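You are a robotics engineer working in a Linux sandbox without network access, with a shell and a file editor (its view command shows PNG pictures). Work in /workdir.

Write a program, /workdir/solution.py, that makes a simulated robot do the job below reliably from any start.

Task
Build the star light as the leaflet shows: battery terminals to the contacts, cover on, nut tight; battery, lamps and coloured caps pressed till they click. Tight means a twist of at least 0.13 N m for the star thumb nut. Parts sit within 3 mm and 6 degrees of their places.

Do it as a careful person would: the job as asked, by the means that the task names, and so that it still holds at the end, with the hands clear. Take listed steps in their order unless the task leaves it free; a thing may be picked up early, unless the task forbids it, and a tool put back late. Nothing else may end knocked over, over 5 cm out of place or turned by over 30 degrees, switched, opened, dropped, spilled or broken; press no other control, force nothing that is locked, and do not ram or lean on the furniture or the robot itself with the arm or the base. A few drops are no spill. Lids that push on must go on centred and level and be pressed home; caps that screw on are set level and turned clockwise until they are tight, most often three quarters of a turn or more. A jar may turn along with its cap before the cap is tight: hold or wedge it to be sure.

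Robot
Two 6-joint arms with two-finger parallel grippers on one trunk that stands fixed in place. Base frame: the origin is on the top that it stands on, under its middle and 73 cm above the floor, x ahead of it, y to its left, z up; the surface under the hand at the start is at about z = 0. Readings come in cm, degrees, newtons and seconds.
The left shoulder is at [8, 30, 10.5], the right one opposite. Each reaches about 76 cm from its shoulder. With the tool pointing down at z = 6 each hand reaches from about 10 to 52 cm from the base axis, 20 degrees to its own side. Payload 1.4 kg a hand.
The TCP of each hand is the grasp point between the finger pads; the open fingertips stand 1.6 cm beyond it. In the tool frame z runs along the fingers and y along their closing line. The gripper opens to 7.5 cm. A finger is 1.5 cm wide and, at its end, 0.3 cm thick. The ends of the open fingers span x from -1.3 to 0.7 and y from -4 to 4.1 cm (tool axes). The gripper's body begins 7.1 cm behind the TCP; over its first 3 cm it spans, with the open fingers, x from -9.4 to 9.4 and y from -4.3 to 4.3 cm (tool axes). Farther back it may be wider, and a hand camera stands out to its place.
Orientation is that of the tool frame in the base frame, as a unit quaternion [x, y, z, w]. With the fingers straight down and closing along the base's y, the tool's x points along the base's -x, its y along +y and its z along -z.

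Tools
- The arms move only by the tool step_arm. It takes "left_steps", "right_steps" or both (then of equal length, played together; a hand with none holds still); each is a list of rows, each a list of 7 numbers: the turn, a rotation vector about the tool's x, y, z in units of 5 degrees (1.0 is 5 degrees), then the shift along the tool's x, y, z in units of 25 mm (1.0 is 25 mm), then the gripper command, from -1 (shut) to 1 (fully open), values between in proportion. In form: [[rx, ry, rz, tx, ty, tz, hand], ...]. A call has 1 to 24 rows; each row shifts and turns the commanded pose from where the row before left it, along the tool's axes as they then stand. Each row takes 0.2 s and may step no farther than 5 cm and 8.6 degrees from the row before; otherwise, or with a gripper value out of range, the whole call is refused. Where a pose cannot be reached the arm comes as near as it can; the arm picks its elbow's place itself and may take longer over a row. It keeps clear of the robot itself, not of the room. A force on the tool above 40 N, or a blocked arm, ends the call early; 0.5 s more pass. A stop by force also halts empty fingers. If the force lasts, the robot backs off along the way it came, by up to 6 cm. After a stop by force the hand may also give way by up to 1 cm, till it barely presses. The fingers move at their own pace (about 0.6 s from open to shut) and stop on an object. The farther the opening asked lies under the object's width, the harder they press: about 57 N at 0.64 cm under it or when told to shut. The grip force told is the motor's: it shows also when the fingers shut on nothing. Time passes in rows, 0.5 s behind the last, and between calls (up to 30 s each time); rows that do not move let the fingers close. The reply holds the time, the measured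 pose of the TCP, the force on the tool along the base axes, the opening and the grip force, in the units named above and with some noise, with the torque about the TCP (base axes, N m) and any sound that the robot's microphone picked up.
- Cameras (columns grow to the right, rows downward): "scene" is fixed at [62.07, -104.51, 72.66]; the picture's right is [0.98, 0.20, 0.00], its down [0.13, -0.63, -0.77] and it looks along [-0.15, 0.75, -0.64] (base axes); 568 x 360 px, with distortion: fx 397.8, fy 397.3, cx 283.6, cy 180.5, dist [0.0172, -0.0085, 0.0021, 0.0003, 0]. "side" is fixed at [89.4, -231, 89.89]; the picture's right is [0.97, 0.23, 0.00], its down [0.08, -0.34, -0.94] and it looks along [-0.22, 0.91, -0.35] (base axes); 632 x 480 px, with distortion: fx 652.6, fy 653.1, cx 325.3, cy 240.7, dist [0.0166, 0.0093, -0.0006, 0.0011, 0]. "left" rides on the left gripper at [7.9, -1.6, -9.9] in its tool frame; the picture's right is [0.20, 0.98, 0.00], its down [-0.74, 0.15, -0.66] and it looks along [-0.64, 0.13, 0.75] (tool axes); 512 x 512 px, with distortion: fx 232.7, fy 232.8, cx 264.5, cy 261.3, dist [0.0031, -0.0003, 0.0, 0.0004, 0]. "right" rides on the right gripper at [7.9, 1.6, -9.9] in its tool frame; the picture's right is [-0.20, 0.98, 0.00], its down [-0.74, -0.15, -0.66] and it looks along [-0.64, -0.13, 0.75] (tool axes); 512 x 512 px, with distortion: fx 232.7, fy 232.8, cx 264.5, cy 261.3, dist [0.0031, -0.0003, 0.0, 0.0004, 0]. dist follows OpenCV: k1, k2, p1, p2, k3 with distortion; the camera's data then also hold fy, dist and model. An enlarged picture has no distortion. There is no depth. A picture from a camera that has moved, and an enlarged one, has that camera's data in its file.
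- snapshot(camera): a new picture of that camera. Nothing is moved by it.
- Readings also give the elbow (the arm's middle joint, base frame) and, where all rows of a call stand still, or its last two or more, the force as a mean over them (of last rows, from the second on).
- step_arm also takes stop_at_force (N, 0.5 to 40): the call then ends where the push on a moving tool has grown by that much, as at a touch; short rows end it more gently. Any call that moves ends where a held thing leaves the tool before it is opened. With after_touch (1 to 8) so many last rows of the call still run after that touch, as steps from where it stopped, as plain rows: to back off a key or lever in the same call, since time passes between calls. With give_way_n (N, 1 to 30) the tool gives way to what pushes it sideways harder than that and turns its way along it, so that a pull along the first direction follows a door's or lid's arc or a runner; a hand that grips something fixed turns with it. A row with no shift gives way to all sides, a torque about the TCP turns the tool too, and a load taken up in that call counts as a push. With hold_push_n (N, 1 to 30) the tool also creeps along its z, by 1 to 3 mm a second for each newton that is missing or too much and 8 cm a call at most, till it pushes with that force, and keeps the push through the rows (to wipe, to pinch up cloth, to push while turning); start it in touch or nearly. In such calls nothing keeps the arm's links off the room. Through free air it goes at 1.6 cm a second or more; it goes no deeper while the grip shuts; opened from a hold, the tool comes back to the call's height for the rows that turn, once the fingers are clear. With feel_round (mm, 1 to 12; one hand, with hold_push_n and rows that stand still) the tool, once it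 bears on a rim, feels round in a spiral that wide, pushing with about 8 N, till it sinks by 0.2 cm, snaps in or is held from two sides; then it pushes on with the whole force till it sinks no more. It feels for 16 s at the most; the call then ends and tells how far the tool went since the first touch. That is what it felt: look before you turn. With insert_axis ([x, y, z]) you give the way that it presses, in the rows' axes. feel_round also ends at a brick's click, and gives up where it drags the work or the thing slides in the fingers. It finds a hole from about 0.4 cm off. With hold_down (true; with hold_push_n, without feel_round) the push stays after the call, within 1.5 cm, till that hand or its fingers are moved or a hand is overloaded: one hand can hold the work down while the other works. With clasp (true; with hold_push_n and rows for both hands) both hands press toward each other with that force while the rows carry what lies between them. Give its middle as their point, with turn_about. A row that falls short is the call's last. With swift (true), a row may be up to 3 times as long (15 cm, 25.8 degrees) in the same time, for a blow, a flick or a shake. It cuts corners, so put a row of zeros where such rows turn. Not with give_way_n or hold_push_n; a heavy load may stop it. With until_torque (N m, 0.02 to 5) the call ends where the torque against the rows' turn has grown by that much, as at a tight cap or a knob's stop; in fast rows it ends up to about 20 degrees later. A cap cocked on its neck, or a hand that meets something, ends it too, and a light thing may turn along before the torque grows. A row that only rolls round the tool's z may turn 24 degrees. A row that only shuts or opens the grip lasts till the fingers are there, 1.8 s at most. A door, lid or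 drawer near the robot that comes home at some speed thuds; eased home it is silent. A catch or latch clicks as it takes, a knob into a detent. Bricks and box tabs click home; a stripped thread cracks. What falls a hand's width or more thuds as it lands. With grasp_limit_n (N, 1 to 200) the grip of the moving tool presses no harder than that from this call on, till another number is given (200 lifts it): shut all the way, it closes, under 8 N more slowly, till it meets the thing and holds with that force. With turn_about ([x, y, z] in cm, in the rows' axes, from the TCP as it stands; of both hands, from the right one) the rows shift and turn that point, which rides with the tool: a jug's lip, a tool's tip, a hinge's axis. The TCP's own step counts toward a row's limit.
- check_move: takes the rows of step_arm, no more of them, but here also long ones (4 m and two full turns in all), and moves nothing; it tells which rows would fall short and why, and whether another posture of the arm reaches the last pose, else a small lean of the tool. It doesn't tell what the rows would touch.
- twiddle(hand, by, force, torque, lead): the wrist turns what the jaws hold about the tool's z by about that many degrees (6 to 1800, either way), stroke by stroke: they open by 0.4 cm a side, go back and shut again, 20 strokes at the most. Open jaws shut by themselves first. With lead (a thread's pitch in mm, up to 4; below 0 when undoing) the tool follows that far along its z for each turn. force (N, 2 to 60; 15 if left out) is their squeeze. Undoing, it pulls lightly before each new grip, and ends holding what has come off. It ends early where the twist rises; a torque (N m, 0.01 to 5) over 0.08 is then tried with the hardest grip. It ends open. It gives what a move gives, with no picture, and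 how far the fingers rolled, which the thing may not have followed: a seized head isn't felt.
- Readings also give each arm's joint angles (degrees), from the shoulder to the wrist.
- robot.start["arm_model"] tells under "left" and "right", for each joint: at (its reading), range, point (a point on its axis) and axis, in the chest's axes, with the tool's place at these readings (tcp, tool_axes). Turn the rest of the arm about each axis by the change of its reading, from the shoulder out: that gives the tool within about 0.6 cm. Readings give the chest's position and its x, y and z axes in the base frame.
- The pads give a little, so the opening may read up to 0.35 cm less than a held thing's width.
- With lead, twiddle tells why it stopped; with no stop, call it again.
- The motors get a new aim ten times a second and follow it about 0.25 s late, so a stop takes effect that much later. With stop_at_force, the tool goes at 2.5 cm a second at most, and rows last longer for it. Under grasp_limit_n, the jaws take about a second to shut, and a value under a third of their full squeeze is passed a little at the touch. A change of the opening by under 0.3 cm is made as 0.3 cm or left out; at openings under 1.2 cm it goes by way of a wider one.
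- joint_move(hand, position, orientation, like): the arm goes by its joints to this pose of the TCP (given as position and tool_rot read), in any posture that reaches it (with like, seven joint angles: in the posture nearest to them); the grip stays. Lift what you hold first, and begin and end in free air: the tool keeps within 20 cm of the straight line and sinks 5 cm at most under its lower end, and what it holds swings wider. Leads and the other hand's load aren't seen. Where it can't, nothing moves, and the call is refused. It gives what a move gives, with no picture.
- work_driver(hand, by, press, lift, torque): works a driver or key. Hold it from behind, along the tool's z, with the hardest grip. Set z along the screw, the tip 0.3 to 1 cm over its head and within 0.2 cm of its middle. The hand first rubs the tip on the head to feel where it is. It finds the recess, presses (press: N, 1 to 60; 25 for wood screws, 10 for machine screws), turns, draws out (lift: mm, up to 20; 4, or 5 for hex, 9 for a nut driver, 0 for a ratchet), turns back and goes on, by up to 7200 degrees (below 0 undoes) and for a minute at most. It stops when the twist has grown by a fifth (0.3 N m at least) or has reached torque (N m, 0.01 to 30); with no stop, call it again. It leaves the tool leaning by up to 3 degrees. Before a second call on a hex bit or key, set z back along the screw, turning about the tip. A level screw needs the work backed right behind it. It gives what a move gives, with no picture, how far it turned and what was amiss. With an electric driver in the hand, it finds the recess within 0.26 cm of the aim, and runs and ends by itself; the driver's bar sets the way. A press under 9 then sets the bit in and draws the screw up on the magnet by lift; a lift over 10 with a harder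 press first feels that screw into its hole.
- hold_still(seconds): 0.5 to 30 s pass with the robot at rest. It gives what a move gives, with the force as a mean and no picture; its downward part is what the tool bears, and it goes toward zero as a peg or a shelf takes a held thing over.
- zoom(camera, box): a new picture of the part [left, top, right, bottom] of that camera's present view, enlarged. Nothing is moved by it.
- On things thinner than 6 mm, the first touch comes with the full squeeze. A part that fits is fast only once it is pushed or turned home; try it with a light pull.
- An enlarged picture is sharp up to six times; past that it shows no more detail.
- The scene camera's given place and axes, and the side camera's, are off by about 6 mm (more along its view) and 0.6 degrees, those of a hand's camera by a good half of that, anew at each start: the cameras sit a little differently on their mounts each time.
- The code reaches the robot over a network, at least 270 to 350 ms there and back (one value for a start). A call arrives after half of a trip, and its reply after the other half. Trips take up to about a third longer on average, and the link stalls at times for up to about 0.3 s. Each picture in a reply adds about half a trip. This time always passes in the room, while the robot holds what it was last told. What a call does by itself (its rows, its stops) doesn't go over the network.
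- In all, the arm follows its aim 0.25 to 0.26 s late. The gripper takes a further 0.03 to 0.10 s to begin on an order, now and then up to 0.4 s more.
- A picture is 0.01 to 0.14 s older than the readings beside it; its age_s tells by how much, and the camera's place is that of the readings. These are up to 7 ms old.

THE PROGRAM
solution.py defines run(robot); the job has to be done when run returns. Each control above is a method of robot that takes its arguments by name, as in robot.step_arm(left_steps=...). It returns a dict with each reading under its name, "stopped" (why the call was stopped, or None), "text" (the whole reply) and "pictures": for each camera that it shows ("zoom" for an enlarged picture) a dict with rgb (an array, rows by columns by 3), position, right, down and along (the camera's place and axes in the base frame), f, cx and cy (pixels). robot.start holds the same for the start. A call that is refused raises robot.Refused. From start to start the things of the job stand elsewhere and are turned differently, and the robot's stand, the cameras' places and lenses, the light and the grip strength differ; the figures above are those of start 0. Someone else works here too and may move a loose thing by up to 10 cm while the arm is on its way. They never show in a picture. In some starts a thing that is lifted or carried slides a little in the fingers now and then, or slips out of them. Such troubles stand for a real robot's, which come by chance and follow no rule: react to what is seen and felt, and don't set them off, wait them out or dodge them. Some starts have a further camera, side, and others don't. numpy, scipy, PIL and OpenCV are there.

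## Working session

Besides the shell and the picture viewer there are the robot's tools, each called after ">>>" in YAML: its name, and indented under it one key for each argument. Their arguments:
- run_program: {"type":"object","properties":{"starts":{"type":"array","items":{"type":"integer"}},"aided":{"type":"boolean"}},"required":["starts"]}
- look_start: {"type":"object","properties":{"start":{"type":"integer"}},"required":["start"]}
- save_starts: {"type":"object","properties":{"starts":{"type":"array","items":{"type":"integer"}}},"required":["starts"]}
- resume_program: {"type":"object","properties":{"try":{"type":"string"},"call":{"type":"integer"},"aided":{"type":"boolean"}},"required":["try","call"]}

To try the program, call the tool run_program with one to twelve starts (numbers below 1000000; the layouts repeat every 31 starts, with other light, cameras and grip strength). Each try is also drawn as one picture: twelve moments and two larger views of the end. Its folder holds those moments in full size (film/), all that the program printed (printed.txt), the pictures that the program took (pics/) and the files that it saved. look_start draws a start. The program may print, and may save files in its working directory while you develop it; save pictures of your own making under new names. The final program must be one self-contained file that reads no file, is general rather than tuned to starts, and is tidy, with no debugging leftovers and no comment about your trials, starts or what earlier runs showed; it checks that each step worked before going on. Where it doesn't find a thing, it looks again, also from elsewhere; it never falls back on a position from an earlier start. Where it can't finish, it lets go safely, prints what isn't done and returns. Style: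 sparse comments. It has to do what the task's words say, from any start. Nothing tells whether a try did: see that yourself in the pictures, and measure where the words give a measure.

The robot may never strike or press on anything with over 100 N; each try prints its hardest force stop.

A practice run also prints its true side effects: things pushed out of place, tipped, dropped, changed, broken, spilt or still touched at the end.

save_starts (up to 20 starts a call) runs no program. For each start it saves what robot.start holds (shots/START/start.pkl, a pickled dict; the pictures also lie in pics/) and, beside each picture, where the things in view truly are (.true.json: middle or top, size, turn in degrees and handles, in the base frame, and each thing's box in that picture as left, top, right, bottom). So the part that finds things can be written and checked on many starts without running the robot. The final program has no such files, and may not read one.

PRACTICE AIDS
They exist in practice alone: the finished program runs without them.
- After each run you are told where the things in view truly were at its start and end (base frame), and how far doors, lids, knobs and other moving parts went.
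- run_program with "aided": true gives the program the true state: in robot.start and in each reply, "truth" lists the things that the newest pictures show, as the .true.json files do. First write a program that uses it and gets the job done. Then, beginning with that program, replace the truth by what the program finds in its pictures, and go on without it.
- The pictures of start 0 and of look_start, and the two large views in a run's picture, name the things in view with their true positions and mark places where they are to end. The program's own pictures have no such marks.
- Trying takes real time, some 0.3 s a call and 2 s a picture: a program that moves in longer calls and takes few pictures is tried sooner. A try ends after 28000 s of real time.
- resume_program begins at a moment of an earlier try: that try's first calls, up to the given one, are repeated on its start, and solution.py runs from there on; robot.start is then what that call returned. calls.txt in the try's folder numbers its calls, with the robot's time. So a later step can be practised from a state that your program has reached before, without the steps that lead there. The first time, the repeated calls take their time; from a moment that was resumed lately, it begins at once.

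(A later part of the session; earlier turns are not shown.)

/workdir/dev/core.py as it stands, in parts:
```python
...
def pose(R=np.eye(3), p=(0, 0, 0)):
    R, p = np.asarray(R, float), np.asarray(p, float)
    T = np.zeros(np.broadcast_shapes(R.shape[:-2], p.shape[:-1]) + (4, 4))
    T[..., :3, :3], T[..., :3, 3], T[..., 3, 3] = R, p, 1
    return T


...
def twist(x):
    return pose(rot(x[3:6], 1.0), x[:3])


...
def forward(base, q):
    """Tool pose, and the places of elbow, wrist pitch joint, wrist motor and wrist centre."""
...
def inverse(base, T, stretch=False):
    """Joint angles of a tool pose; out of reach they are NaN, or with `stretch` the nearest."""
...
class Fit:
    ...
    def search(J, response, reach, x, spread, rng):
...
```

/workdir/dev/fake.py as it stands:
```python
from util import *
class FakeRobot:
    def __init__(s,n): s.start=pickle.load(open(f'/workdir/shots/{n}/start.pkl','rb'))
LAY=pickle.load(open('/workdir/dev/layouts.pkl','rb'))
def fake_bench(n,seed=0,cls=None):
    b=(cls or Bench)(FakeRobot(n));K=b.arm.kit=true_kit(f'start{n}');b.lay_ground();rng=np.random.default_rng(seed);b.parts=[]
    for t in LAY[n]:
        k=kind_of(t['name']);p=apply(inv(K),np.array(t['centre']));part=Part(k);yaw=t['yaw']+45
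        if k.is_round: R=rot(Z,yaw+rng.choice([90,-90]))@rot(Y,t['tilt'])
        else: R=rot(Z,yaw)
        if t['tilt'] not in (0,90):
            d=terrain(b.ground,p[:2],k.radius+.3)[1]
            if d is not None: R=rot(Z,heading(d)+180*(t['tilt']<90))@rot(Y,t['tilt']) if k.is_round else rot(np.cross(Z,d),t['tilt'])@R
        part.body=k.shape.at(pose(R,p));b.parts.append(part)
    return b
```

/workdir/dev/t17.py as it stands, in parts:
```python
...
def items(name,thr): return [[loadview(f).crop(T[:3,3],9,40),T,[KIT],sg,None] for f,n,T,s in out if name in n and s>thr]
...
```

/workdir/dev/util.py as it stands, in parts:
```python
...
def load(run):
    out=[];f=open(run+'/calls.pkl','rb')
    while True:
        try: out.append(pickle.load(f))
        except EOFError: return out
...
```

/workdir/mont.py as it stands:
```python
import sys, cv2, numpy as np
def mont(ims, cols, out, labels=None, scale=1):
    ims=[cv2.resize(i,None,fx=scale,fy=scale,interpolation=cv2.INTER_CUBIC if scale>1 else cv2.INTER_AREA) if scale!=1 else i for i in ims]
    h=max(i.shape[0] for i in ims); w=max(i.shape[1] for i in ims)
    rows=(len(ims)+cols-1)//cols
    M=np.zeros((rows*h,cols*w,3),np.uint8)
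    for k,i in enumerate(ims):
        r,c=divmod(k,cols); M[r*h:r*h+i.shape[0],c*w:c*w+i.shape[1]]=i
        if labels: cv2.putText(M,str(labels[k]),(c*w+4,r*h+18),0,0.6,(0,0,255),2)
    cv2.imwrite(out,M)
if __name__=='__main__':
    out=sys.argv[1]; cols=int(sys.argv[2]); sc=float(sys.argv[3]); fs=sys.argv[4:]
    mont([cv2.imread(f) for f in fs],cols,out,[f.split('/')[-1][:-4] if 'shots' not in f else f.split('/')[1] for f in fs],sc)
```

```bash
cd /workdir && ./L 022_start4 | grep -E "CHOOSE|plan|set down|TROUBLE|bring|pressed|STOP" | sed -n '/CHOOSE lamp/,$p' | head -50 | cut -c1-190
```

```text
[222 448s] CHOOSE lamp [3.59 1.31 2.29 9.16 8.12]
[225 456s] plan lamp 1.1 open 3.17 width 1.57 True tool z [-0.18 0.68 -0.71] y [-0.97 -0.26 0. ] [ 0.04 0.03 -0.04 -0.17 -0.03 -0.17]
[232 468s] bring lamp [(inf), (inf), (inf), (inf), (inf)] [ 0.69 0.01 -0.72]
[232 468s] set down lamp 1.7 [-25. -3. 1.68] [-1. 0. 0.] [ 0.13 0.71 -0.69]
[238 479s] CHOOSE lamp [3.63 1.13 2.32 9.41 8.44]
[241 484s] plan lamp 1.1 open 3.17 width 1.57 True tool z [ 0.12 0.69 -0.71] y [-0.98 0.18 -0. ] [-0.21 0.2 0.2 0.13 0.6 0.13]
[249 498s] bring lamp [(inf), (0.9), (1.4), (0.7), (1.6)] [ 0.67 -0.24 -0.7 ]
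[258 510s] STOP step_arm stopped in row 1 (right hand): the force on the tool changed by as much as was asked; the commanded pose now lies on the row's line, as far along as the tool got
[260 517s] STOP step_arm stopped in row 3 (right hand): it sank and bears again, or is held from two sides; the commanded pose is now the measured one
[267 526s] TROUBLE the lamp does not sit right
[273 534s] CHOOSE lamp [3.68 9.22 2.41 9.24 8.31]
[277 546s] plan lamp 4.2 open 2.5700000000000003 width 1.57 True tool z [-0.16 0.62 -0.77] y [-0.97 -0.25 -0. ] [-0.11 0.19 0. -0.65 5.42 -0.7 ]
[286 563s] bring lamp [(inf), (3.0), (9.8), (3.0), (5.9)] [-0.5 0.59 -0.63]
[301 589s] STOP step_arm stopped in row 3 (right hand): it sank and bears again, or is held from two sides; the commanded pose is now the measured one
[315 612s] pressed [-0.28 -0.36 -0.22]
[316 613s] CHOOSE lamp [3.68 9.27 9.14 8.21]
[320 620s] plan lamp 3.3 open 3.17 width 1.57 True tool z [-0.42 0.49 -0.77] y [-0.76 -0.65 0. ] [ 0.05 -0.01 0.16 0.35 -0.11 0.42]
[326 633s] bring lamp [(inf), (inf), (inf), (inf)] [ 0.75 0.01 -0.66]
[326 633s] set down lamp 1.8 [-25. -3. 1.68] [-1. 0. 0.] [-0.62 0.23 -0.75]
[331 643s] CHOOSE lamp [1.34 9.34 9.26 8.46]
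[334 647s] plan lamp 1.4 open 3.17 width 1.57 True tool z [-0.67 0.23 -0.7 ] y [-0.33 -0.95 0. ] [ 0.05 0.18 -0.05 -0.68 -0.17 -0.68]
[343 662s] bring lamp [(inf), (inf), (inf), (inf)] [ 0.7 0. -0.71]
[343 662s] set down lamp 1.9 [-25. -3. 1.68] [-1. 0. 0.] [-0.67 0.23 -0.7 ]
[348 670s] CHOOSE lamp [1.34 9.53 9.25 8.45]
[351 674s] plan lamp 1.3 open 3.17 width 1.57 True tool z [-0.67 0.23 -0.71] y [-0.33 -0.94 0. ] [-0.04 -0.21 0.04 -0.56 0.07 -0.56]
[359 688s] bring lamp [(inf), (2.5), (0.9), (1.2)] [-0.36 0.6 -0.71]
[371 709s] STOP step_arm stopped in row 3 (right hand): it sank and bears again, or is held from two sides; the commanded pose is now the measured one
[384 732s] pressed [-0.08 -0.05 -0.05]
[385 734s] CHOOSE lamp [9.28 9.13 8.18]
[390 738s] plan lamp 8.1 open 3.17 width 1.57 False tool z [ 0.04 0.17 -0.98] y [0.22 0.96 0.17] [0.02 0.08 0.02 0. 0.08 0.61]
[400 759s] set down lamp 2.6 [-25. -3. 1.68] [-1. 0. 0.] [ 0. -0. -1.]
[403 766s] STOP step_arm stopped in row 2 (right hand): the force on the tool changed by as much as was asked; the commanded pose now lies on the row's line, as far along as the tool got
[405 769s] CHOOSE lamp [9.54 9.24 2.35]
[410 778s] plan lamp 2.7 open 2.5700000000000003 width 1.57 True tool z [-0.71 -0. -0.7 ] y [ 0. -1. 0.] [ 0.13 0.09 -0.12 -0.13 -0.49 -0.13]
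[416 791s] bring lamp [(inf), (2.6), (1.2)] [ 0.7 0.01 -0.71]
[427 809s] STOP step_arm stopped in row 3 (right hand): it sank and bears again, or is held from two sides; the commanded pose is now the measured one
[439 829s] pressed [ 0. 0.01 -0.05]
[440 830s] CHOOSE lamp [9.28 9.12]
[443 834s] plan lamp 15.1 open 2.02 width 1.57 False tool z [-0.1 0.16 -0.98] y [ 0.16 -0.97 -0.17] [ 0.24 0.02 0.06 -0.02 -2.6 0.04]
[449 847s] set down lamp 3.8 [-25. -3. 1.68] [-1. 0. 0.] [-0. 0.01 -1. ]
[454 856s] CHOOSE lamp [9.35 3.52]
[459 865s] plan lamp 3.5 open 3.17 width 1.57 True tool z [ 0.72 0.26 -0.64] y [-0.34 0.94 -0. ] [ 0.22 -0.79 -0.26 0.01 -0.05 0.01]
[465 877s] bring lamp [(inf), (inf)] [ 0.64 0.01 -0.77]
[465 877s] set down lamp 2.8 [-25. -3. 1.68] [-1. 0. 0.] [-0.14 0.76 -0.64]
[470 889s] CHOOSE lamp [9.43 1.41]
[473 892s] plan lamp 1.4 open 3.17 width 1.57 True tool z [-0.16 0.74 -0.65] y [-0.98 -0.2 0. ] [-0.04 -0.14 0.04 -1.35 0.52 -1.14]
[481 906s] bring lamp [(4.0), (1.0)] [-0.43 0.49 -0.76]
[492 927s] STOP step_arm stopped in row 3 (right hand): it sank and bears again, or is held from two sides; the commanded pose is now the measured one
[506 948s] pressed [-0.21 -0.03 -0.09]
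[507 949s] CHOOSE lamp [9.44]
```

```bash
cd /workdir && export OMP_NUM_THREADS=1 && cat > dev/t31.py <<'EOF'
from util import *
import sys
base=np.array([6,-30,10.5])
def told(d): return pose(Rotation.from_quat(d['right_tool_rot']).as_matrix(),d['right_position'])
def series(run):
    out=[];C=None;prev=None
    for n,name,kw,d in load(run):
        if 'right_position' not in d: continue
        T=told(d)
        if name=='step_arm' and 'right_steps' in kw:
            C0=prev
            D=np.eye(4)
            for r in kw['right_steps']: D=D@twist(np.r_[np.array(r[3:6])*2.5,np.array(r[:3])*5])
            plain=not d.get('stopped') and 'hold_push_n' not in kw
            out.append(dict(n=n,T0=prev,T1=T,D=D,plain=plain,kw={k:v for k,v in kw.items() if k!='right_steps'},rows=len(kw['right_steps']),F=d['right_ft_force'],J=d['right_joint angles'],clock=d['clock'],stopped=d.get('stopped')))
        prev=T
    return out
if __name__=='__main__':
  S=series(sys.argv[1]);a,b=int(sys.argv[2]),int(sys.argv[3])
  C=S[0]['T0']
  for s in S:
    C=C@s['D'] 
    if a<=s['n']<=b:
        q0,q1,qc=(inverse(base,T,True) for T in (s['T0'],s['T1'],s['T0']@s['D']))
        print(s['n'],s['rows'],'P' if s['plain'] else '-','cmd',qc-q0,'got',q1-q0,'e',inverse(base,C,True)-q1,s['F'])
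EOF
cd dev; python3 t31.py ../runs/022_start1 20 57
```

```text
25 13 P cmd [-46.91  51.45 -47.44  -0.39  39.72  26.54] got [-46.65  51.8  -48.23  -0.38  38.84  25.04] e [0.26 0.09 0.21 0.04 0.83 0.7 ] [-5.9, -4.8, -1.3]
32 7 P cmd [-29.49  -9.58   8.49 -12.75 -17.99 -15.6 ] got [-29.37 -10.45   9.8  -12.6  -16.33 -14.67] e [ 0.14 -0.07  0.01 -0.84 -0.86 -0.53] [7.2, 0.6, 3.1]
35 22 P cmd [ 15.09 -22.43  43.69  15.63 -57.73 148.86] got [ 14.88 -22.33  43.67  14.95 -56.85 146.47] e [ 0.05 -0.12  0.06  0.63 -1.02  1.  ] [4.4, -0.7, -0.6]
38 14 P cmd [ 50.64  -2.3    2.44 -11.24  31.81 -30.4 ] got [ 50.38  -1.43   0.18  -9.42  29.94 -28.93] e [ 0.09 -0.31  0.23 -0.31  0.46 -0.68] [-0.4, -0.2, -0.7]
42 4 P cmd [ 1.08  2.17  5.75 -7.39  2.78 -0.67] got [ 0.83  2.07  5.54 -7.25  2.84 -1.08] e [ 0.29 -0.19  0.42 -0.49  0.41 -0.31] [0.6, -1.1, 2.2]
43 2 P cmd [ 0.29  0.61  2.15 -2.75 -0.    0.29] got [ 0.52  0.37  2.51 -2.81  0.08  0.01] e [ 0.05  0.06  0.04 -0.43  0.33 -0.04] [0.3, -1.3, 2.1]
44 1 P cmd [-0.12  0.73  0.47 -1.2   0.   -0.12] got [-0.11  0.62  0.6  -1.46 -0.08 -0.07] e [ 0.03  0.18 -0.1  -0.18  0.41 -0.1 ] [-0.5, -0.4, 1.9]
45 1 P cmd [-0.07  0.23  0.89 -1.13  0.   -0.07] got [-0.15  0.44  0.65 -0.92  0.    0.06] e [ 0.1  -0.02  0.14 -0.38  0.41 -0.25] [-0.6, -0.2, 1.7]
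46 1 P cmd [0. 0. 0. 0. 0. 0.] got [ 0.15 -0.06  0.13 -0.23  0.16 -0.06] e [-0.05  0.04  0.01 -0.14  0.25 -0.19] [1.0, 2.0, 3.9]
47 4 P cmd [ 0.06 -2.24 -6.72  8.96 -0.    0.06] got [-0.05 -1.77 -6.81  8.09  0.16 -0.09] e [ 0.08 -0.46  0.13  0.72  0.09 -0.01] [-0.5, 0.4, -2.7]
48 15 P cmd [ -40.17    9.99  -13.38    3.82   -1.43 -136.17] got [ -40.15    9.89  -13.96    5.59   -0.78 -135.36] e [-0.17 -0.28  0.54 -1.11 -0.33 -1.04] [-0.2, 0.2, 0.3]
49 2 P cmd [-0.01  0.37  2.05 -3.51 -0.65 -0.8 ] got [ 0.06  0.05  2.45 -4.05 -0.53 -0.91] e [-0.23  0.09  0.08 -0.54 -0.48 -0.91] [-0.5, -0.2, 2.1]
53 1 P cmd [-0.37  0.18  1.18 -1.35  0.   -0.37] got [-0.43  0.3   1.12 -1.58 -0.16 -0.43] e [-0.16 -0.01  0.11 -0.3  -0.32 -0.84] [-0.6, 0.1, 1.5]
54 1 P cmd [-0.23  1.15 -0.89  1.04 -0.41 -0.19] got [-0.17  1.18 -0.71  0.18 -0.33 -0.18] e [-0.21 -0.03 -0.08  0.57 -0.38 -0.85] [-4.9, -1.5, -1.4]
55 1 P cmd [-0.02 -0.67  0.76 -0.09  0.   -0.02] got [-0.08 -0.2   0.58  0.11  0.16 -0.08] e [-0.17 -0.5   0.09  0.37 -0.54 -0.8 ] [4.5, 1.9, -0.3]
56 1 P cmd [ 0.13  0.01 -0.49  0.47 -0.    0.13] got [ 0.17  0.03 -0.34  0.31 -0.    0.06] e [-0.2  -0.51 -0.06  0.54 -0.54 -0.73] [0.1, -0.2, -2.8]
57 1 P cmd [-0.04  0.18  0.74 -0.92  0.   -0.04] got [-0.09  0.09  0.14  0.02 -0.08  0.01] e [-0.14 -0.43  0.56 -0.41 -0.46 -0.77] [3.0, 1.5, 0.2]
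```

```bash
cd /workdir/dev && export OMP_NUM_THREADS=1 && cat > t32.py <<'EOF'
from t31 import *
def jac(q):
    T=forward(base,q)[0];J=[]
    for j in range(6):
        d=np.zeros(6);d[j]=.01;T2=forward(base,q+d)[0]
        J.append(np.r_[(T2[:3,3]-T[:3,3])/100,Rotation.from_matrix(T2[:3,:3]@T[:3,:3].T).as_rotvec()]/(.01*DEG))
    return np.array(J)
for st in (0,1,2,4,6,10,15,17):
    run=f'../runs/022_start{st}';S=series(run);C=S[0]['T0'];E=[];TQ=[];DQ=[]
    R={n:d for n,_,_,d in load(run)}
    for s in S:
        if not s['plain']: break
        C=C@s['D'];q0,q1=(inverse(base,T,True) for T in (s['T0'],s['T1']))
        if s['kw'].get('grasp_limit_n'): continue
        E.append(inverse(base,C,True)-q1);DQ.append(q1-q0);d=R[s['n']];TQ.append(jac(q1)@np.r_[d['right_ft_force'],d['right_torque']])
    E,TQ,DQ=map(np.array,(E,TQ,DQ))
    print(st,len(E))
    out=[[],[],[],[],[],[]]
    for j in range(6):
        p=np.polyfit(TQ[:,j],E[:,j],1);r=E[:,j]-np.polyval(p,TQ[:,j])
        up,dn=DQ[:,j]>.3,DQ[:,j]<-.3
        for o,v in zip(out,(p[0],p[1],r.std(),np.median(E[up,j]),np.median(E[dn,j]),(E[up,j].std()+E[dn,j].std())/2)): o.append(v)
    for nm,o in zip(('deg/Nm','offs','res','e+','e-','sd'),out): print('   ',nm,np.array(o))
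EOF
python3 t32.py
```

```text
0 20
    deg/Nm [-0.13  0.32 -0.33  0.4  -2.69 -0.14]
    offs [-0.04  0.03  0.02 -0.23 -0.1  -0.07]
    res [0.18 0.31 0.34 0.8  0.59 0.88]
    e+ [0.07 0.15 0.3  0.43 0.5  0.74]
    e- [-0.12 -0.21 -0.22 -0.61 -1.03 -0.76]
    sd [0.14 0.24 0.41 0.66 0.23 0.37]
1 23
    deg/Nm [-0.08 -0.15 -0.05  0.22  0.12  0.37]
    offs [-0.01 -0.13  0.11 -0.11 -0.06 -0.37]
    res [0.15 0.22 0.18 0.58 0.63 0.72]
    e+ [0.05 0.02 0.08 0.63 0.66 0.98]
    e- [ 0.03 -0.19 -0.06 -0.49 -0.6  -0.84]
    sd [0.15 0.15 0.18 0.46 0.26 0.26]
2 24
    deg/Nm [-0.01  0.   -0.17  0.06 -3.08 -0.59]
    offs [ 0.06  0.22 -0.21 -0.14 -0.12 -0.19]
    res [0.06 0.24 0.25 0.61 0.54 0.83]
    e+ [ 0.04  0.34 -0.14  0.62  0.69  1.19]
    e- [ 0.04  0.03 -0.25 -0.44 -1.11 -0.83]
    sd [0.06 0.18 0.3  0.55 0.37 0.33]
4 24
    deg/Nm [-0.1   0.16 -0.22  0.28  2.3  -0.25]
    offs [ 0.06  0.04  0.07 -0.28  0.09 -0.08]
    res [0.18 0.29 0.2  0.71 0.62 0.73]
    e+ [0.1  0.2  0.25 0.57 0.54 0.81]
    e- [-0.13 -0.19 -0.41 -0.68 -1.15 -0.69]
    sd [0.18 0.2  0.22 0.47 0.33 0.42]
6 27
    deg/Nm [-0.22  0.27 -0.21  0.17 -0.47 -1.33]
    offs [-0.15  0.16  0.44 -0.91 -0.05 -0.24]
    res [0.25 0.32 0.62 1.14 0.57 0.9 ]
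    e+ [-0.06  0.54  0.32  0.24  0.63  1.01]
    e- [-0.03 -0.24 -0.28 -1.08 -0.52 -0.96]
    sd [0.28 0.17 0.65 0.82 0.28 0.43]
10 24
    deg/Nm [ 0.08 -0.03 -0.26  0.52 -1.14 -1.58]
    offs [ 0.01  0.04  0.12 -0.54  0.06 -0.26]
    res [0.2  0.31 0.39 0.65 0.65 0.83]
    e+ [0.11 0.12 0.4  0.39 0.7  1.09]
    e- [-0.02 -0.15  0.1  -0.84 -0.39 -0.76]
    sd [0.18 0.26 0.48 0.57 0.55 0.28]
15 21
    deg/Nm [-0.22 -0.19 -0.12  0.04 -4.11 -2.32]
    offs [-0.08  0.21 -0.17 -0.27  0.07 -0.12]
    res [0.08 0.24 0.29 0.65 0.58 0.76]
    e+ [ 0.06  0.33 -0.14  0.8   0.67  1.04]
    e- [-0.04 -0.05 -0.37 -0.54 -0.86 -0.73]
    sd [0.08 0.18 0.28 0.51 0.38 0.3 ]
17 34
    deg/Nm [-0.54  0.79 -0.66 -0.2   0.91 -0.81]
    offs [ 0.52 -1.92  3.34 -3.9   1.08  0.31]
    res [1.5  1.49 2.32 2.76 1.91 1.79]
    e+ [ 0.26 -2.99  4.89  0.2   0.87  0.62]
    e- [-0.08 -1.81  0.16 -6.07 -0.73 -0.73]
    sd [1.03 1.62 2.4  2.37 1.21 1.07]
```

```bash
cd /workdir && for s in 0 2 4 6 10 15 17; do echo $s; ./L 022_start$s | python3 -c "
import sys,re
L=sys.stdin.read().split('\n');k=None
for l in L:
    if 'bring' in l: k=l.split('bring ')[1].split(' [')[0];tz=l[l.rindex('['):];seq=[]
    if k and re.search('lower|sink|sunk|felt',l):
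        m=re.search(r'(lower\+?|sink|sunk|felt) ?[-\d.]* ?(\[.*?\]) ?([-\d.]*)',l);seq.append((m[1],np:=m[2],m[3]))
    if k and re.search('CHECKP|TROUB|press|stroke',l):
        if seq and k in('lamp','nut','cover'):
            i=[j for j,x in enumerate(seq) if x[0]=='sink'] or [j for j,x in enumerate(seq) if x[0]=='sunk']
            if i: print('  ',k,tz[:14],'|',seq[i[0]-1][1],seq[i[0]][1],'|',' '.join(x[0]+x[1]+x[2] for x in seq if x[0] in('sunk','felt')))
        k=None
"; done
```

```text
0
   cover [ 0. 0. -1.] | [0.02 0.07 1.51] [ 0.05 -0.09 0.85] | sunk[ 0.05 -0.02 -0.14]0.06
   nut [ 0. -0. -1.] | [0.02 0. 1.26] [ 0.04 -0.03 0.72] | sunk[ 0.08 -0.03 0.42]0.49
   lamp [ 0.73 -0.18 - | [0.03 0.05 1.33] [ 0. -0.01 1.12] | sunk[ 0.2 -0.11 0.99]1.19 felt[ 0.24 -0.08 0.28]0.32
   lamp [-0.47 0.52 -0 | [-0.02 0.05 1.26] [0.1 0.08 1.08] | sunk[0.02 0.15 0.58]0.76 felt[0.02 0.18 0.11]0.16
   lamp [ 0.75 0.16 -0 | [ 0.02 -0.02 1.16] [0.03 0.01 0.98] | sunk[ 0.36 -0.05 -0.12]0.07
   lamp [-0.48 0.52 -0 | [0.04 0.03 1.28] [-0.16 0.01 0.92] | sunk[-0.04 0.12 -0.04]0.17
   lamp [ 0.63 -0.09 - | [0. 0.02 1.23] [ 0.06 -0.06 0.83] | sunk[ 0.24 -0.07 0.09]0.26
2
   cover [ 0. -0. -1.] | [-0.01 0.02 1.31] [0. 0.04 1.01] | sunk[-0.02 0.09 -0.13]0.0
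   nut [ 0. -0. -1.] | [0.01 0.02 1.17] [ 0.05 -0.04 0.87] | sunk[-0.03 -0.12 0.56]0.57
   lamp [ 0.67 -0.22 - | [-0.03 -0.08 1.23] [ 0.05 -0.02 1.07] | sunk[ 0.07 -0.07 1.02]1.2 felt[ 0.13 -0.16 0.3 ]0.35
   lamp [-0.46 0.52 -0 | [-0.05 0.04 1.38] [-0. 0.03 1.06] | sunk[-0.11 0.13 0.99]1.14 felt[0.04 0.01 0.24]0.31
   lamp [ 0.69 0.14 -0 | [0.04 0.03 1.27] [-0.04 -0.03 1.01] | sunk[ 0.17 -0.06 0.92]1.07 felt[ 0.36 -0.07 0.27]0.29
   lamp [-0.41 0.47 -0 | [0.07 0.02 1.46] [-0.11 0.07 0.82] | sunk[-0.1 0.05 0.76]0.97 felt[-0.04 0.02 0.12]0.16
   lamp [-0.15 0.23 -0 | [0.04 0.07 1.44] [-0.05 -0.04 0.92] | sunk[-0.1 0.06 0.21]0.41
4
   cover [ 0.01 -0. -1. | [0.05 0.05 1.35] [-0.02 -0.05 1.03] | sunk[-0.01 -0.08 0.18]0.38
   nut [-0. -0. -1.] | [-0.01 0.04 1.1 ] [-0.01 -0.02 0.79] | sunk[-0.01 -0.01 0.53]0.7 felt[ 0. -0.02 0.27]0.62
   lamp [ 0.67 -0.24 - | [0.05 0.05 1.41] [0.07 0.11 1.12] | sunk[0.21 0.11 1.15]1.31 felt[ 0.26 -0.01 0.55]0.59
   lamp [-0.5 0.59 -0. | [-0.01 -0.03 1.17] [ 0.01 -0.02 1.12] | sunk[-0.1 0.11 0.93]1.08 felt[0.03 0.09 0.28]0.28
   lamp [-0.36 0.6 -0. | [ 0.05 -0.01 1.24] [-0.16 0.04 1.18] | sunk[-0.17 0.05 1.16]1.35 felt[-0.21 0.13 0.49]0.54
   lamp [ 0.7 0.01 -0. | [-0.01 0.06 1.3 ] [ 0.05 -0.03 0.96] | sunk[0.16 0.03 0.8 ]0.99 felt[0.19 0.01 0.22]0.28
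   lamp [-0.43 0.49 -0 | [0.03 0.08 1.32] [-0.06 0.08 1.16] | sunk[-0.06 0.13 1.07]1.23 felt[-0.13 0.16 0.44]0.49
6
   cover [ 0.01 -0. -1. | [0.03 0.04 1.37] [-0.02 -0.03 0.99] | sunk[ 0.07 0.03 -0.22]-0.07
   nut [-0. -0. -1.] | [ 0.01 -0.01 0.98] [-0.02 0.01 0.83] | sunk[ 0. -0.04 0.58]0.62
   lamp [ 0.69 -0.12 - | [ 0.04 -0.03 1.25] [ 0.05 -0.01 1.11] | sunk[ 0.23 -0.01 1.05]1.21 felt[ 0.14 -0.06 0.28]0.35
   lamp [-0.46 0.53 -0 | [-0.01 -0.05 1.39] [ 0.03 -0.05 0.94] | sunk[-0.18 0.17 0.3 ]0.46
   lamp [ 0.69 0.13 -0 | [0.06 0.04 1.18] [ 0.03 -0.05 1.07] | sunk[ 0.16 -0.03 1. ]1.17 felt[0.07 0.07 0.2 ]0.22
   lamp [-0.24 0.66 -0 | [0.05 0.02 1.31] [ 0.04 -0.05 0.91] | sunk[-0.1 0.17 0.8 ]0.93 felt[-0.08 0.16 0.09]0.16
   lamp [ 0.6 -0.2 -0. | [0.01 0.01 1.21] [ 0.14 -0.04 1.09] | sunk[ 0.18 -0.01 0.25]0.41
10
   cover [ 0. -0.01 -1. | [0.04 0.03 1.35] [0.1 0.03 1.07] | sunk[-0.01 0.02 -0.08]0.23
   nut [-0.01 -0.01 - | [-0.06 -0.12 1.15] [-0.08 -0.08 1.04] | sunk[ 0.01 -0.12 0.49]0.7 felt[ 0.16 -0.21 0.22]0.32
   lamp [ 0.66 -0.24 - | [0. 0.02 1.25] [ 0.09 -0.16 1.07] | sunk[ 0.11 -0.16 0.95]1.1 felt[ 0.22 -0.17 0.29]0.34
   lamp [ 0.59 0.07 -0 | [0.01 0.08 1.25] [0.05 0.04 1.14] | sunk[0.18 0.04 0.84]1.01 felt[0.32 0.09 0.13]0.2
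   lamp [-0.42 0.48 -0 | [ 0. -0. 1.23] [-0.08 0.08 1.05] | sunk[-0.12 0.12 0.93]1.1 felt[0.05 0.2 0.18]0.24
   lamp [ 0.63 -0.11 - | [-0. 0.04 1.25] [-0.04 -0.1 0.88] | sunk[ 0.15 -0.1 0.1 ]0.27
   lamp [ 0.25 -0.09 - | [-0.11 -0.15 1.3 ] [-0.07 -0.13 1.14] | sunk[ 0.17 -0.16 0.27]0.39
15
   cover [-0. 0. -1.] | [0.01 0.03 1.35] [0.02 0.07 1.09] | sunk[ 0.05 0.04 -0.16]0.01
   nut [ 0.01 0. -1.  | [ 0.03 -0.04 1.23] [0.07 0.14 0.93] | sunk[0.17 0.21 0.82]0.89 felt[0.13 0.27 0.72]0.87 felt[0. 0.21 0.49]0.9
   nut [ 0.01 0. -1.  | [-0.03 0.04 1.24] [-0.03 -0.03 0.78] | sunk[-0.02 -0.09 0.26]0.34
   lamp [ 0.68 -0.12 - | [-0.04 0.02 1.42] [ 0.04 -0.09 0.81] | sunk[ 0.07 -0.06 0.2 ]0.36
   lamp [ 0.65 0.24 -0 | [ 0.02 -0.04 1.19] [ 0.01 -0.02 1.14] | sunk[ 0.18 -0.12 0.18]0.34
   lamp [-0.47 0.53 -0 | [0.05 0.04 1.41] [-0.07 0.09 0.96] | sunk[-0.1 0.11 0.48]0.66
   lamp [ 0.66 0.39 -0 | [-0.03 -0.01 1.24] [-0.01 0.01 1.01] | sunk[ 0.2 -0.01 0.89]1.01 felt[0.25 0.06 0.28]0.35
17
   cover [ 0. -0.01 -1. | [0.03 0.07 1.43] [-0.04 0.02 1.04] | sunk[-0.02 0.05 0.92]1.02 felt[ 0.18 -0.07 0.31]0.49 felt[ 0.27 -0.43 0.22]0.5
   nut [-0.01 -0.01 - | [ 0.01 -0.01 1.29] [ 0.02 -0.03 0.79] | sunk[-0.02 -0.02 0.51]0.52
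   lamp [ 0.67 -0.23 - | [ 0.05 -0.05 1.34] [-0.02 -0.01 0.99] | sunk[ 0.25 -0.12 1. ]1.07 felt[ 0.21 -0.16 0.21]0.27
   lamp [-0.45 0.53 -0 | [-0.02 0.02 1.32] [0.09 0.05 0.87] | sunk[0. 0.06 0.68]0.86 felt[-0.02 -0.04 0.11]0.2
   lamp [ 0.65 0.25 -0 | [ 0.01 -0.02 1.32] [ 0.03 -0.02 0.92] | sunk[0.3 0.07 0.9 ]0.95 felt[0.33 0.12 0.18]0.24
   lamp [-0.01 0.77 -0 | [0.01 0.03 1.43] [-0.11 0.09 1.11] | sunk[-0.09 0.27 1.03]1.25 felt[0. 0.13 0.21]0.27
   lamp [ 0.61 -0.2 -0 | [-0.02 0.01 1.38] [ 0.05 -0.03 0.89] | sunk[ 0.15 -0.01 0.1 ]0.29
```

```bash
cd /workdir && for s in 022_start{0,2,4,6,10,15,17} 021_start{3,7,9,12}; do echo -n "$s: "; ./L $s | python3 -c "
import sys,re
L=sys.stdin.read().split('\n');k=None;out=[];seq=None;mode=''
for l in L:
    m=re.search(r'(bring|sits) (\w+)( cap)?',l)
    if m and not seq: k=(m[2] if not m[3] else 'cap')[:4];mode='g' if m[1]=='bring' else 't'
    if 'SOUND' in l and 'snap' in l: snap=True
    m=re.search(r' press (\d+) \[.*?\] \[(.*?)\]',l)
    if m:
        seq=(m[1],m[2].split()[2],snap)
    if re.search('CHECKP|TROUB',l):
        if seq: out.append(f'{k}{mode}{seq[0]}({float(seq[1]):.0f})'+('' if seq[2] else '!'))
        seq=None;snap=False
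print(' '.join(out))
"; done; ./L 022_start2 | sed -n '/^\[29[2-9]/,/^\[306/p'
```

```text
022_start0: battg12(14) lampt8(5) lampt24(25) lampt24(25) lampt16(16) lampt24(23) capt16(18) capt16(16) capt24(24) capt16(13) capt16(17)
022_start2: battg12(14) lampt8(7) lampt30(30)! lampt30(30)! lampt30(31)! lampt16(14) lampt8(9) lampg19(19)
022_start4: lampt16(12) lampt30(29) lampt24(22) lampt16(14)
022_start6: battg12(10) lampt24(24) lampt16(18) lampt24(24) lampt30(29) lampt30(28) capt16(18) capt24(24) capt16(14) capt24(24) capt24(24)
022_start10: battg19(19)! battt16(16) lampt16(18) lampt16(19) lampt30(30)! lampt24(24) lampt30(31)! lampt30(30)! lampt30(29)! lampg19(18)
022_start15: lampt24(24) lampt30(29) lampt16(13) lampt16(18)
022_start17: battg12(15) lampt30(33) lampt16(16) lampt8(7) lampt24(24) lampt24(24) capt16(14) capt16(18) capt16(13) capt8(4) capt24(24)
021_start3: lampt24(24) lampt24(24) lampt16(19) lampt24(24) capt24(25) capt24(23) capt30(28) capt24(24) capt30(31)
021_start7: lampt24(24) lampt30(32) lampt24(24) lampt30(27) lampt16(17) capt16(17) capt24(24) capt24(24) capt24(23) capt16(14)
021_start9: lampt16(17) lampt24(23) lampt24(23) capt16(17) capt24(22) capt16(15) capt16(16) capt16(18)
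021_start12: lampt16(14) lampt16(16) lampt24(24) lampt24(24) lampt24(25) capt24(24) capt24(24) capt24(24) capt16(14) capt16(16)
[292 553s] STOP step_arm stopped in row 3 (right hand): it sank and bears again, or is held from two sides; the commanded pose is now the measured one
[292 553s] felt [0.04 0.01 0.24] 0.31 [-2.8 0.5 2.4]
[295 557s] CHECKPOINT ['lamp']
[298 560s] sight 0.79 859 [ 0.09 0.52 -0.03 -0.13 0.05 1.29]
[298 560s] sits lamp 0.71 0.75 [-0.02 0.01 0.23 -1.74 -0.33 0.1 ]
[299 562s] lower 1.3 [ 0.09 -0.03 1.32] [-0.22 -0.11 0.35] [3.8 0. 0.3]
[300 564s] lower 0.5 [ 0.02 -0.01 0.41] [-0.33 -0.17 0.5 ] [5.3 0.7 0.6]
[301 566s] press 8 [8.63 3.29 7.06] [ 3.3 -1.8 9. ] 0.0
[302 568s] press 16 [8.64 3.4 6.87] [-1.3 -3.1 16.8] 0.0
[303 570s] press 24 [8.57 3.39 6.71] [-5.3 -7.7 23.5] 0.0
[304 572s] press 30 [8.4 3.28 6.05] [-4.8 -9.5 29.9] 0.0
[305 573s] pressed [ 0.02 0.32 -0.26]
[306 575s] TROUBLE the lamp did not click
```

```bash
cd /workdir && for s in 10 15; do ./L 022_start$s | grep -E "CHOOSE lamp|TROUBLE no grip" | head -8; grep -n "cand lamp" runs/022_start$s/log.txt | head -12; done; cat dev/t20.py; ls runs/022_start15/*found* runs/022_start10/*found*
```

```text
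[238 474s] CHOOSE lamp [ 7.43 4.66 4.35 6.34 12.12]
[254 508s] CHOOSE lamp [ 7.49 4.63 1.18 6.36 12.1 ]
[294 569s] CHOOSE lamp [ 7.35 4.74 6.32 12.05]
[334 628s] CHOOSE lamp [ 7.45 6.3 12.17]
[349 654s] CHOOSE lamp [ 7.49 3.24 12.2 ]
[402 740s] CHOOSE lamp [ 7.48 11.32]
[417 769s] CHOOSE lamp [ 4.96 11.38]
[487 873s] CHOOSE lamp [10.65 11.41]
12:[19 30s] cand lamp [-26.47   9.03   1.67] lamp 0.57 5
13:[20 30s] cand lamp [-28.91 -10.13   1.67] lamp 0.74 4
14:[21 30s] cand lamp [-35.48   5.87   1.67] lamp 0.58 3
22:[29 50s] cand lamp [ 16.68 -15.15   1.67] lamp 0.25 5
27:[34 71s] cand lamp [-20.54 -12.72   1.67] lamp 0.76 3
28:[35 71s] cand lamp [-15.4  -15.65   1.67] lamp 0.62 2
31:[38 78s] cand lamp [-38.56   0.93   1.67] lamp 0.23 3
154:[241 483s] cand lamp [-32.08  13.8    1.67] lamp 0.21 3
246:[337 633s] cand lamp [-12.97 -15.18   1.67] lamp 0.31 0
[226 456s] CHOOSE lamp [16.19 6.35 3.84 6.32 6.68]
[259 513s] CHOOSE lamp [16.22 6.32 6.27 6.62]
[273 541s] CHOOSE lamp [16.37 6.57 2.04 6.9 ]
[311 605s] CHOOSE lamp [16.22 6.53 6.86]
[325 634s] CHOOSE lamp [16.33 3.59 6.9 ]
[358 690s] CHOOSE lamp [16.23 6.72]
[374 719s] CHOOSE lamp [16.33 6.31]
[414 786s] CHOOSE lamp [16.27]
11:[19 34s] cand lamp [-19.25  21.3    1.67] lamp 0.5 5
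12:[20 34s] cand lamp [-18.26   8.94   1.67] lamp 0.58 4
13:[21 34s] cand lamp [-22.8  -10.53   1.67] lamp 0.65 3
14:[22 34s] cand lamp [-23.7   -6.16   1.67] lamp 0.7 2
15:[23 34s] cand lamp [-19.24   4.82   1.67] lamp 0.25 1
16:[24 34s] cand lamp [-29.96  16.18   1.67] lamp 0.69 1
29:[37 70s] cand lamp [-24.47 -15.67   1.67] lamp 0.28 2
268:[377 722s] cand lamp [-33.61  -5.41   1.67] lamp 0.12 1
from fake import *
for n in sorted(LAY):
    b=fake_bench(n,cls=Builder);a=b.arm;out=[]
    for p in list(b.parts):
        c=b.plan(p)[0];base=apply(a.kit,p.body.p);r=norm((base-a.base)[:2])
        ax=a.kit[:3,:3]@p.body.T[:3,2]
        if c>11: out.append(f"{p.kind.name[:6]} c{c:.0f} r{r:.0f} kit{p.body.p[:2].round()} z{p.body.p[2]:.1f} ax{angle_between(ax,(base-a.base)*(1,1,0)):.0f}")
    print(n,' | '.join(out))
runs/022_start10/d0016_found.jpg
runs/022_start10/d0016_found.pkl
runs/022_start10/d0017_found.jpg
runs/022_start10/d0017_found.pkl
runs/022_start10/d0018_found.jpg
runs/022_start10/d0018_found.pkl
runs/022_start10/d0019_found.jpg
runs/022_start10/d0019_found.pkl
runs/022_start10/d0020_found.jpg
runs/022_start10/d0020_found.pkl
runs/022_start10/d0021_found.jpg
runs/022_start10/d0021_found.pkl
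runs/022_start10/d0024_found.jpg
runs/022_start10/d0024_found.pkl
runs/022_start10/d0025_found.jpg
runs/022_start10/d0025_found.pkl
runs/022_start10/d0026_found.jpg
runs/022_start10/d0026_found.pkl
runs/022_start10/d0027_found.jpg
runs/022_start10/d0027_found.pkl
runs/022_start10/d0028_found.jpg
runs/022_start10/d0028_found.pkl
runs/022_start10/d0034_found.jpg
runs/022_start10/d0034_found.pkl
runs/022_start10/d0035_found.jpg
runs/022_start10/d0035_found.pkl
runs/022_start15/d0017_found.jpg
runs/022_start15/d0017_found.pkl
runs/022_start15/d0018_found.jpg
runs/022_start15/d0018_found.pkl
runs/022_start15/d0019_found.jpg
runs/022_start15/d0019_found.pkl
runs/022_start15/d0020_found.jpg
runs/022_start15/d0020_found.pkl
runs/022_start15/d0021_found.jpg
runs/022_start15/d0021_found.pkl
runs/022_start15/d0022_found.jpg
runs/022_start15/d0022_found.pkl
runs/022_start15/d0024_found.jpg
runs/022_start15/d0024_found.pkl
runs/022_start15/d0027_found.jpg
runs/022_start15/d0027_found.pkl
runs/022_start15/d0028_found.jpg
runs/022_start15/d0028_found.pkl
runs/022_start15/d0029_found.jpg
runs/022_start15/d0029_found.pkl
runs/022_start15/d0030_found.jpg
runs/022_start15/d0030_found.pkl
runs/022_start15/d0031_found.jpg
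runs/022_start15/d0031_found.pkl
runs/022_start15/d0034_found.jpg
runs/022_start15/d0034_found.pkl
```

View /workdir/runs/022_start15/film.png

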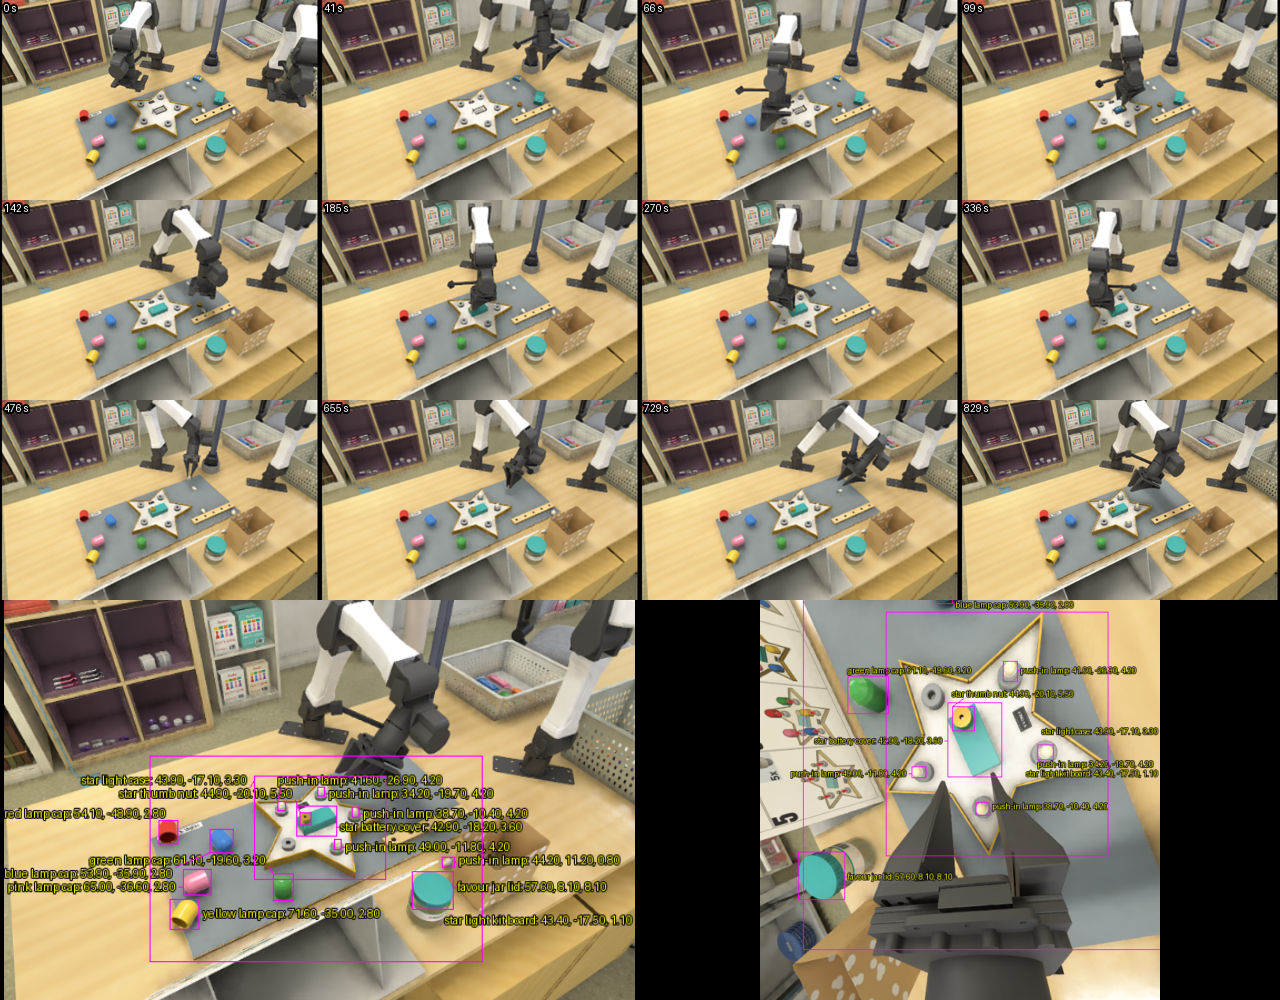

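```bash
cd /workdir && ./L 022_start10 '^.487 ' | grep -v lower | head -40 | cut -c1-170; echo; ./L 022_start15 '^.414 ' | head -8| cut -c1-170; echo; ./L 022_start0 'CHOOSE nut' | grep -v lower | head -34 | cut -c1-190
```

```text
[487 873s] CHOOSE lamp [10.65 11.41]
[490 876s] confirm lamp 0.79 0.79 [-0.02 0.05 0.09 -0.15 1.35 0.12] [0. 9.26 4.31] [-0.02 -0. 1. ]
[490 876s] plan lamp 0.9 open 3.17 width 1.57 True tool z [ 0.23 0. -0.97] y [ 0.01 -1. -0. ] [ 0.07 -0.05 0.05 0.09 -1.68 -0.12]
[498 886s] at grip [-0.04 0.04 0.04] [ 0.01 0.67 -0.44] [3.2 1.9 1.4]
[499 888s] closed 1.46 1.57 23.4 [-0.04 0.01 0.07]
[500 890s] CHECKPOINT ['lamp']
[500 890s] bring lamp [(0.5), (0.3)] [ 0.25 -0.09 -0.96]
[503 893s] in hand lamp 0.65 0.5 [ 0.1 0.04 -0.01 -0.18 0.44 0.08] at [0.08 0.05 1.38] 1.46
[505 893s] sight 0.74 747 [ 0.18 0.4 -0.21 -0.19 0.16 0.5 ]
[511 900s] sink 0.8 [-0.07 -0.13 1.14] 1.15 [2.6 0.6 0.1]
[512 902s] sink 0.4 [ 0.02 -0.02 0.69] 0.74 [-1.6 -1. 1.6]
[513 903s] sink 0.0 [ 0.09 -0.13 0.31] 0.42 [-1.3 0.6 4.3]
[514 905s] sunk [ 0.17 -0.16 0.27] 0.39 [-4.8 0.1 4.7]
[515 907s] press 12 [8.28 3.27 5.42] [-3.3 3.7 11.2] 1.46
[516 909s] SOUND heard snap
[516 909s] press 19 [8.28 3.22 5.16] [-4.8 5. 18. ] 1.46
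[521 913s] sight 0.71 828 [ 0.21 0.34 -0.18 -0.23 0.17 0.53]
[521 913s] sits lamp 0.87 0.83 [ 0.03 -0.02 0.14 0.98 1.65 0.65]
[521 913s] CHECKPOINT ['lamp']
[521 913s] CHOOSE lamp [11.39]
[524 918s] confirm lamp 0.56 0.5 [ 0.21 0.06 0.08 -0.13 -2.85 -0.03] [-15.59 -15.74 0.8 ] [-0.93 0.17 -0.34]
[524 918s] plan lamp inf open 1.57 width 1.57 False tool z [ 0.55 -0.77 -0.33] y [-0.82 -0.58 -0. ] [-1.07 -0.06 1.71 -7.76 93.38 -7.96]
[524 918s] TROUBLE no grip on the lamp
[526 923s] CHOOSE lamp [inf]
[526 923s] TROUBLE no grip on the lamp
[527 925s] CHOOSE lamp [inf]
[527 925s] TROUBLE no grip on the lamp
[528 927s] CHOOSE lamp [inf]
[528 927s] TROUBLE no grip on the lamp
[529 929s] CHOOSE lamp [inf]
[529 929s] TROUBLE no grip on the lamp
[530 931s] CHOOSE lamp [inf]
[530 931s] TROUBLE no grip on the lamp
[531 933s] CHOOSE lamp [inf]
[531 933s] TROUBLE no grip on the lamp
[532 935s] CHOOSE lamp [inf]
[532 935s] TROUBLE no grip on the lamp
[533 937s] CHOOSE lamp [inf]
[533 937s] TROUBLE no grip on the lamp
[534 940s] CHOOSE lamp [inf]

[414 786s] CHECKPOINT ['lamp']
[414 786s] CHOOSE lamp [16.27]
[417 790s] confirm lamp 0.51 0.49 [ 0.01 0.11 0.13 0.31 -0.2 -0.01] [-19.42 21.97 0.79] [-1. -0. 0.01]
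[417 790s] plan lamp inf open 1.57 width 1.57 False tool z [1. 0.05 0.01] y [ 0.05 -1. 0. ] [ -1.01 -0.12 1.42 -16.12 89.45 -15.31]
[417 790s] TROUBLE no grip on the lamp
[419 796s] CHOOSE lamp [inf]
[419 796s] TROUBLE no grip on the lamp
[420 798s] CHOOSE lamp [inf]

[83 147s] CHOOSE nut [1.45]
[86 152s] confirm nut 0.72 0.7 [ 0.12 0.15 -0.01 -0.12 0.06 -0.11] [-29.63 8.62 1.58] [-0. -0. 1.]
[86 152s] plan nut 2.5 open 3.956 width 2.356 True tool z [-0.01 -0. -1. ] y [-1. -0.01 0.01] [ 0.19 -0.08 0.02 -0.36 0.04 120.34]
[89 158s] confirm nut 0.59 0.57 [ 0.04 -0.18 -0.02 0.07 -0.01 -0.03] [-29.57 8.44 1.55] [-0.01 -0. 1. ]
[89 158s] plan nut 1.8 open 3.356 width 2.356 True tool z [-0.01 -0. -1. ] y [ 0.52 -0.86 -0. ] [ 0.19 -0.05 0.04 0.11 -0.11 -120.49]
[92 165s] cand lamp [-21.54 11.34 1.67] lamp 0.22 3
[93 165s] cand lamp [-22.1 13.35 1.67] lamp 0.25 3
[94 165s] confirm nut 0.69 0.68 [-0.24 0.15 0. -0.08 -0.04 0.05] [-29.81 8.59 1.54] [-0.01 -0. 1. ]
[94 165s] plan nut 2.6 open 3.956 width 2.356 True tool z [-0. -0.01 -1. ] y [-1. -0.01 0. ] [ -0.13 -0.27 -0.01 -0.2 0.3 120.39]
[97 177s] confirm nut 0.65 0.63 [ 0.25 -0.17 -0.01 0.06 0. 0.1 ] [-29.57 8.44 1.54] [-0. -0.01 1. ]
[97 177s] plan nut 1.8 open 3.356 width 2.356 True tool z [-0. -0.01 -1. ] y [ 0.52 -0.85 0. ] [ 0.17 -0.26 0.02 0.1 -0.04 -120.74]
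[100 184s] cand lamp [-21.48 11.38 1.67] lamp 0.3 3
[101 184s] cand lamp [-22.04 13.33 1.67] lamp 0.24 3
[102 184s] confirm nut 0.73 0.69 [-0.23 0.17 -0. 0. 0.05 0.07] [-29.79 8.6 1.53] [-0. -0.01 1. ]
[102 184s] plan nut 2.6 open 3.956 width 2.356 True tool z [-0.01 -0.01 -1. ] y [-1. -0.02 0.01] [ -0.12 -0.28 0. -0.19 -0.05 120.11]
[102 184s] TROUBLE no settled grip on the nut
[104 195s] CHOOSE nut [5.64]
[107 200s] confirm nut 0.62 0.59 [ 0.2 -0.17 -0.01 0.05 0. 0.08] [-29.6 8.45 1.51] [-0.01 -0.01 1. ]
[107 200s] plan nut 1.9 open 3.356 width 2.356 True tool z [-0.01 -0.01 -1. ] y [ 0.53 -0.85 0. ] [ 0.18 -0.22 0.02 0.06 -0.09 -120.64]
[110 206s] cand lamp [-21.54 11.34 1.67] lamp 0.27 3
[111 206s] cand lamp [-22.15 13.33 1.67] lamp 0.27 3
[112 206s] confirm nut 0.72 0.71 [-0.23 0.15 0.01 -0.06 -0.06 -0.14] [-29.82 8.59 1.51] [-0.01 -0.01 1. ]
[112 206s] plan nut 2.7 open 3.956 width 2.356 True tool z [-0.01 -0.01 -1. ] y [-1. -0.04 0.01] [ -0.13 -0.27 -0.01 -0.18 0.18 119.96]
[115 219s] confirm nut 0.6 0.57 [ 0.28 -0.17 -0.01 0.03 0.03 0.09] [-29.55 8.44 1.51] [-0.01 -0.01 1. ]
[115 219s] plan nut 1.7 open 3.356 width 2.356 True tool z [-0.01 -0.01 -1. ] y [ 0.39 -0.92 0.01] [ 0.17 -0.3 0.02 0.02 -0.13 -110.74]
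[118 225s] cand lamp [-21.55 11.39 1.67] lamp 0.2 3
[119 225s] confirm nut 0.69 0.66 [-0.23 0.16 0. -0.01 -0.06 0.18] [-29.77 8.59 1.51] [-0.01 -0.01 1. ]
[119 225s] plan nut 1.7 open 3.356 width 2.356 True tool z [-0.01 -0.01 -1. ] y [ 0.55 -0.83 0. ] [ -0.18 -0.25 -0. -0.03 0.01 -10.62]
[126 239s] at grip [ 0.17 -0.24 -0.01] [-0.23 -0.16 -0.9 ] [ 2.7 6.1 -0.6]
[127 241s] closed 0.0 2.356 43.9 [ 0.17 -0.23 -0. ]
[127 241s] TROUBLE the nut was not gripped
[131 246s] survey [ 67.1 16.37 67.3 80.94 90.56 -73.5 ] ['nut']
[132 246s] cand nut [-22.85 9.48 1.59] nut 0.75 1
[132 246s] CHECKPOINT ['cover']
```

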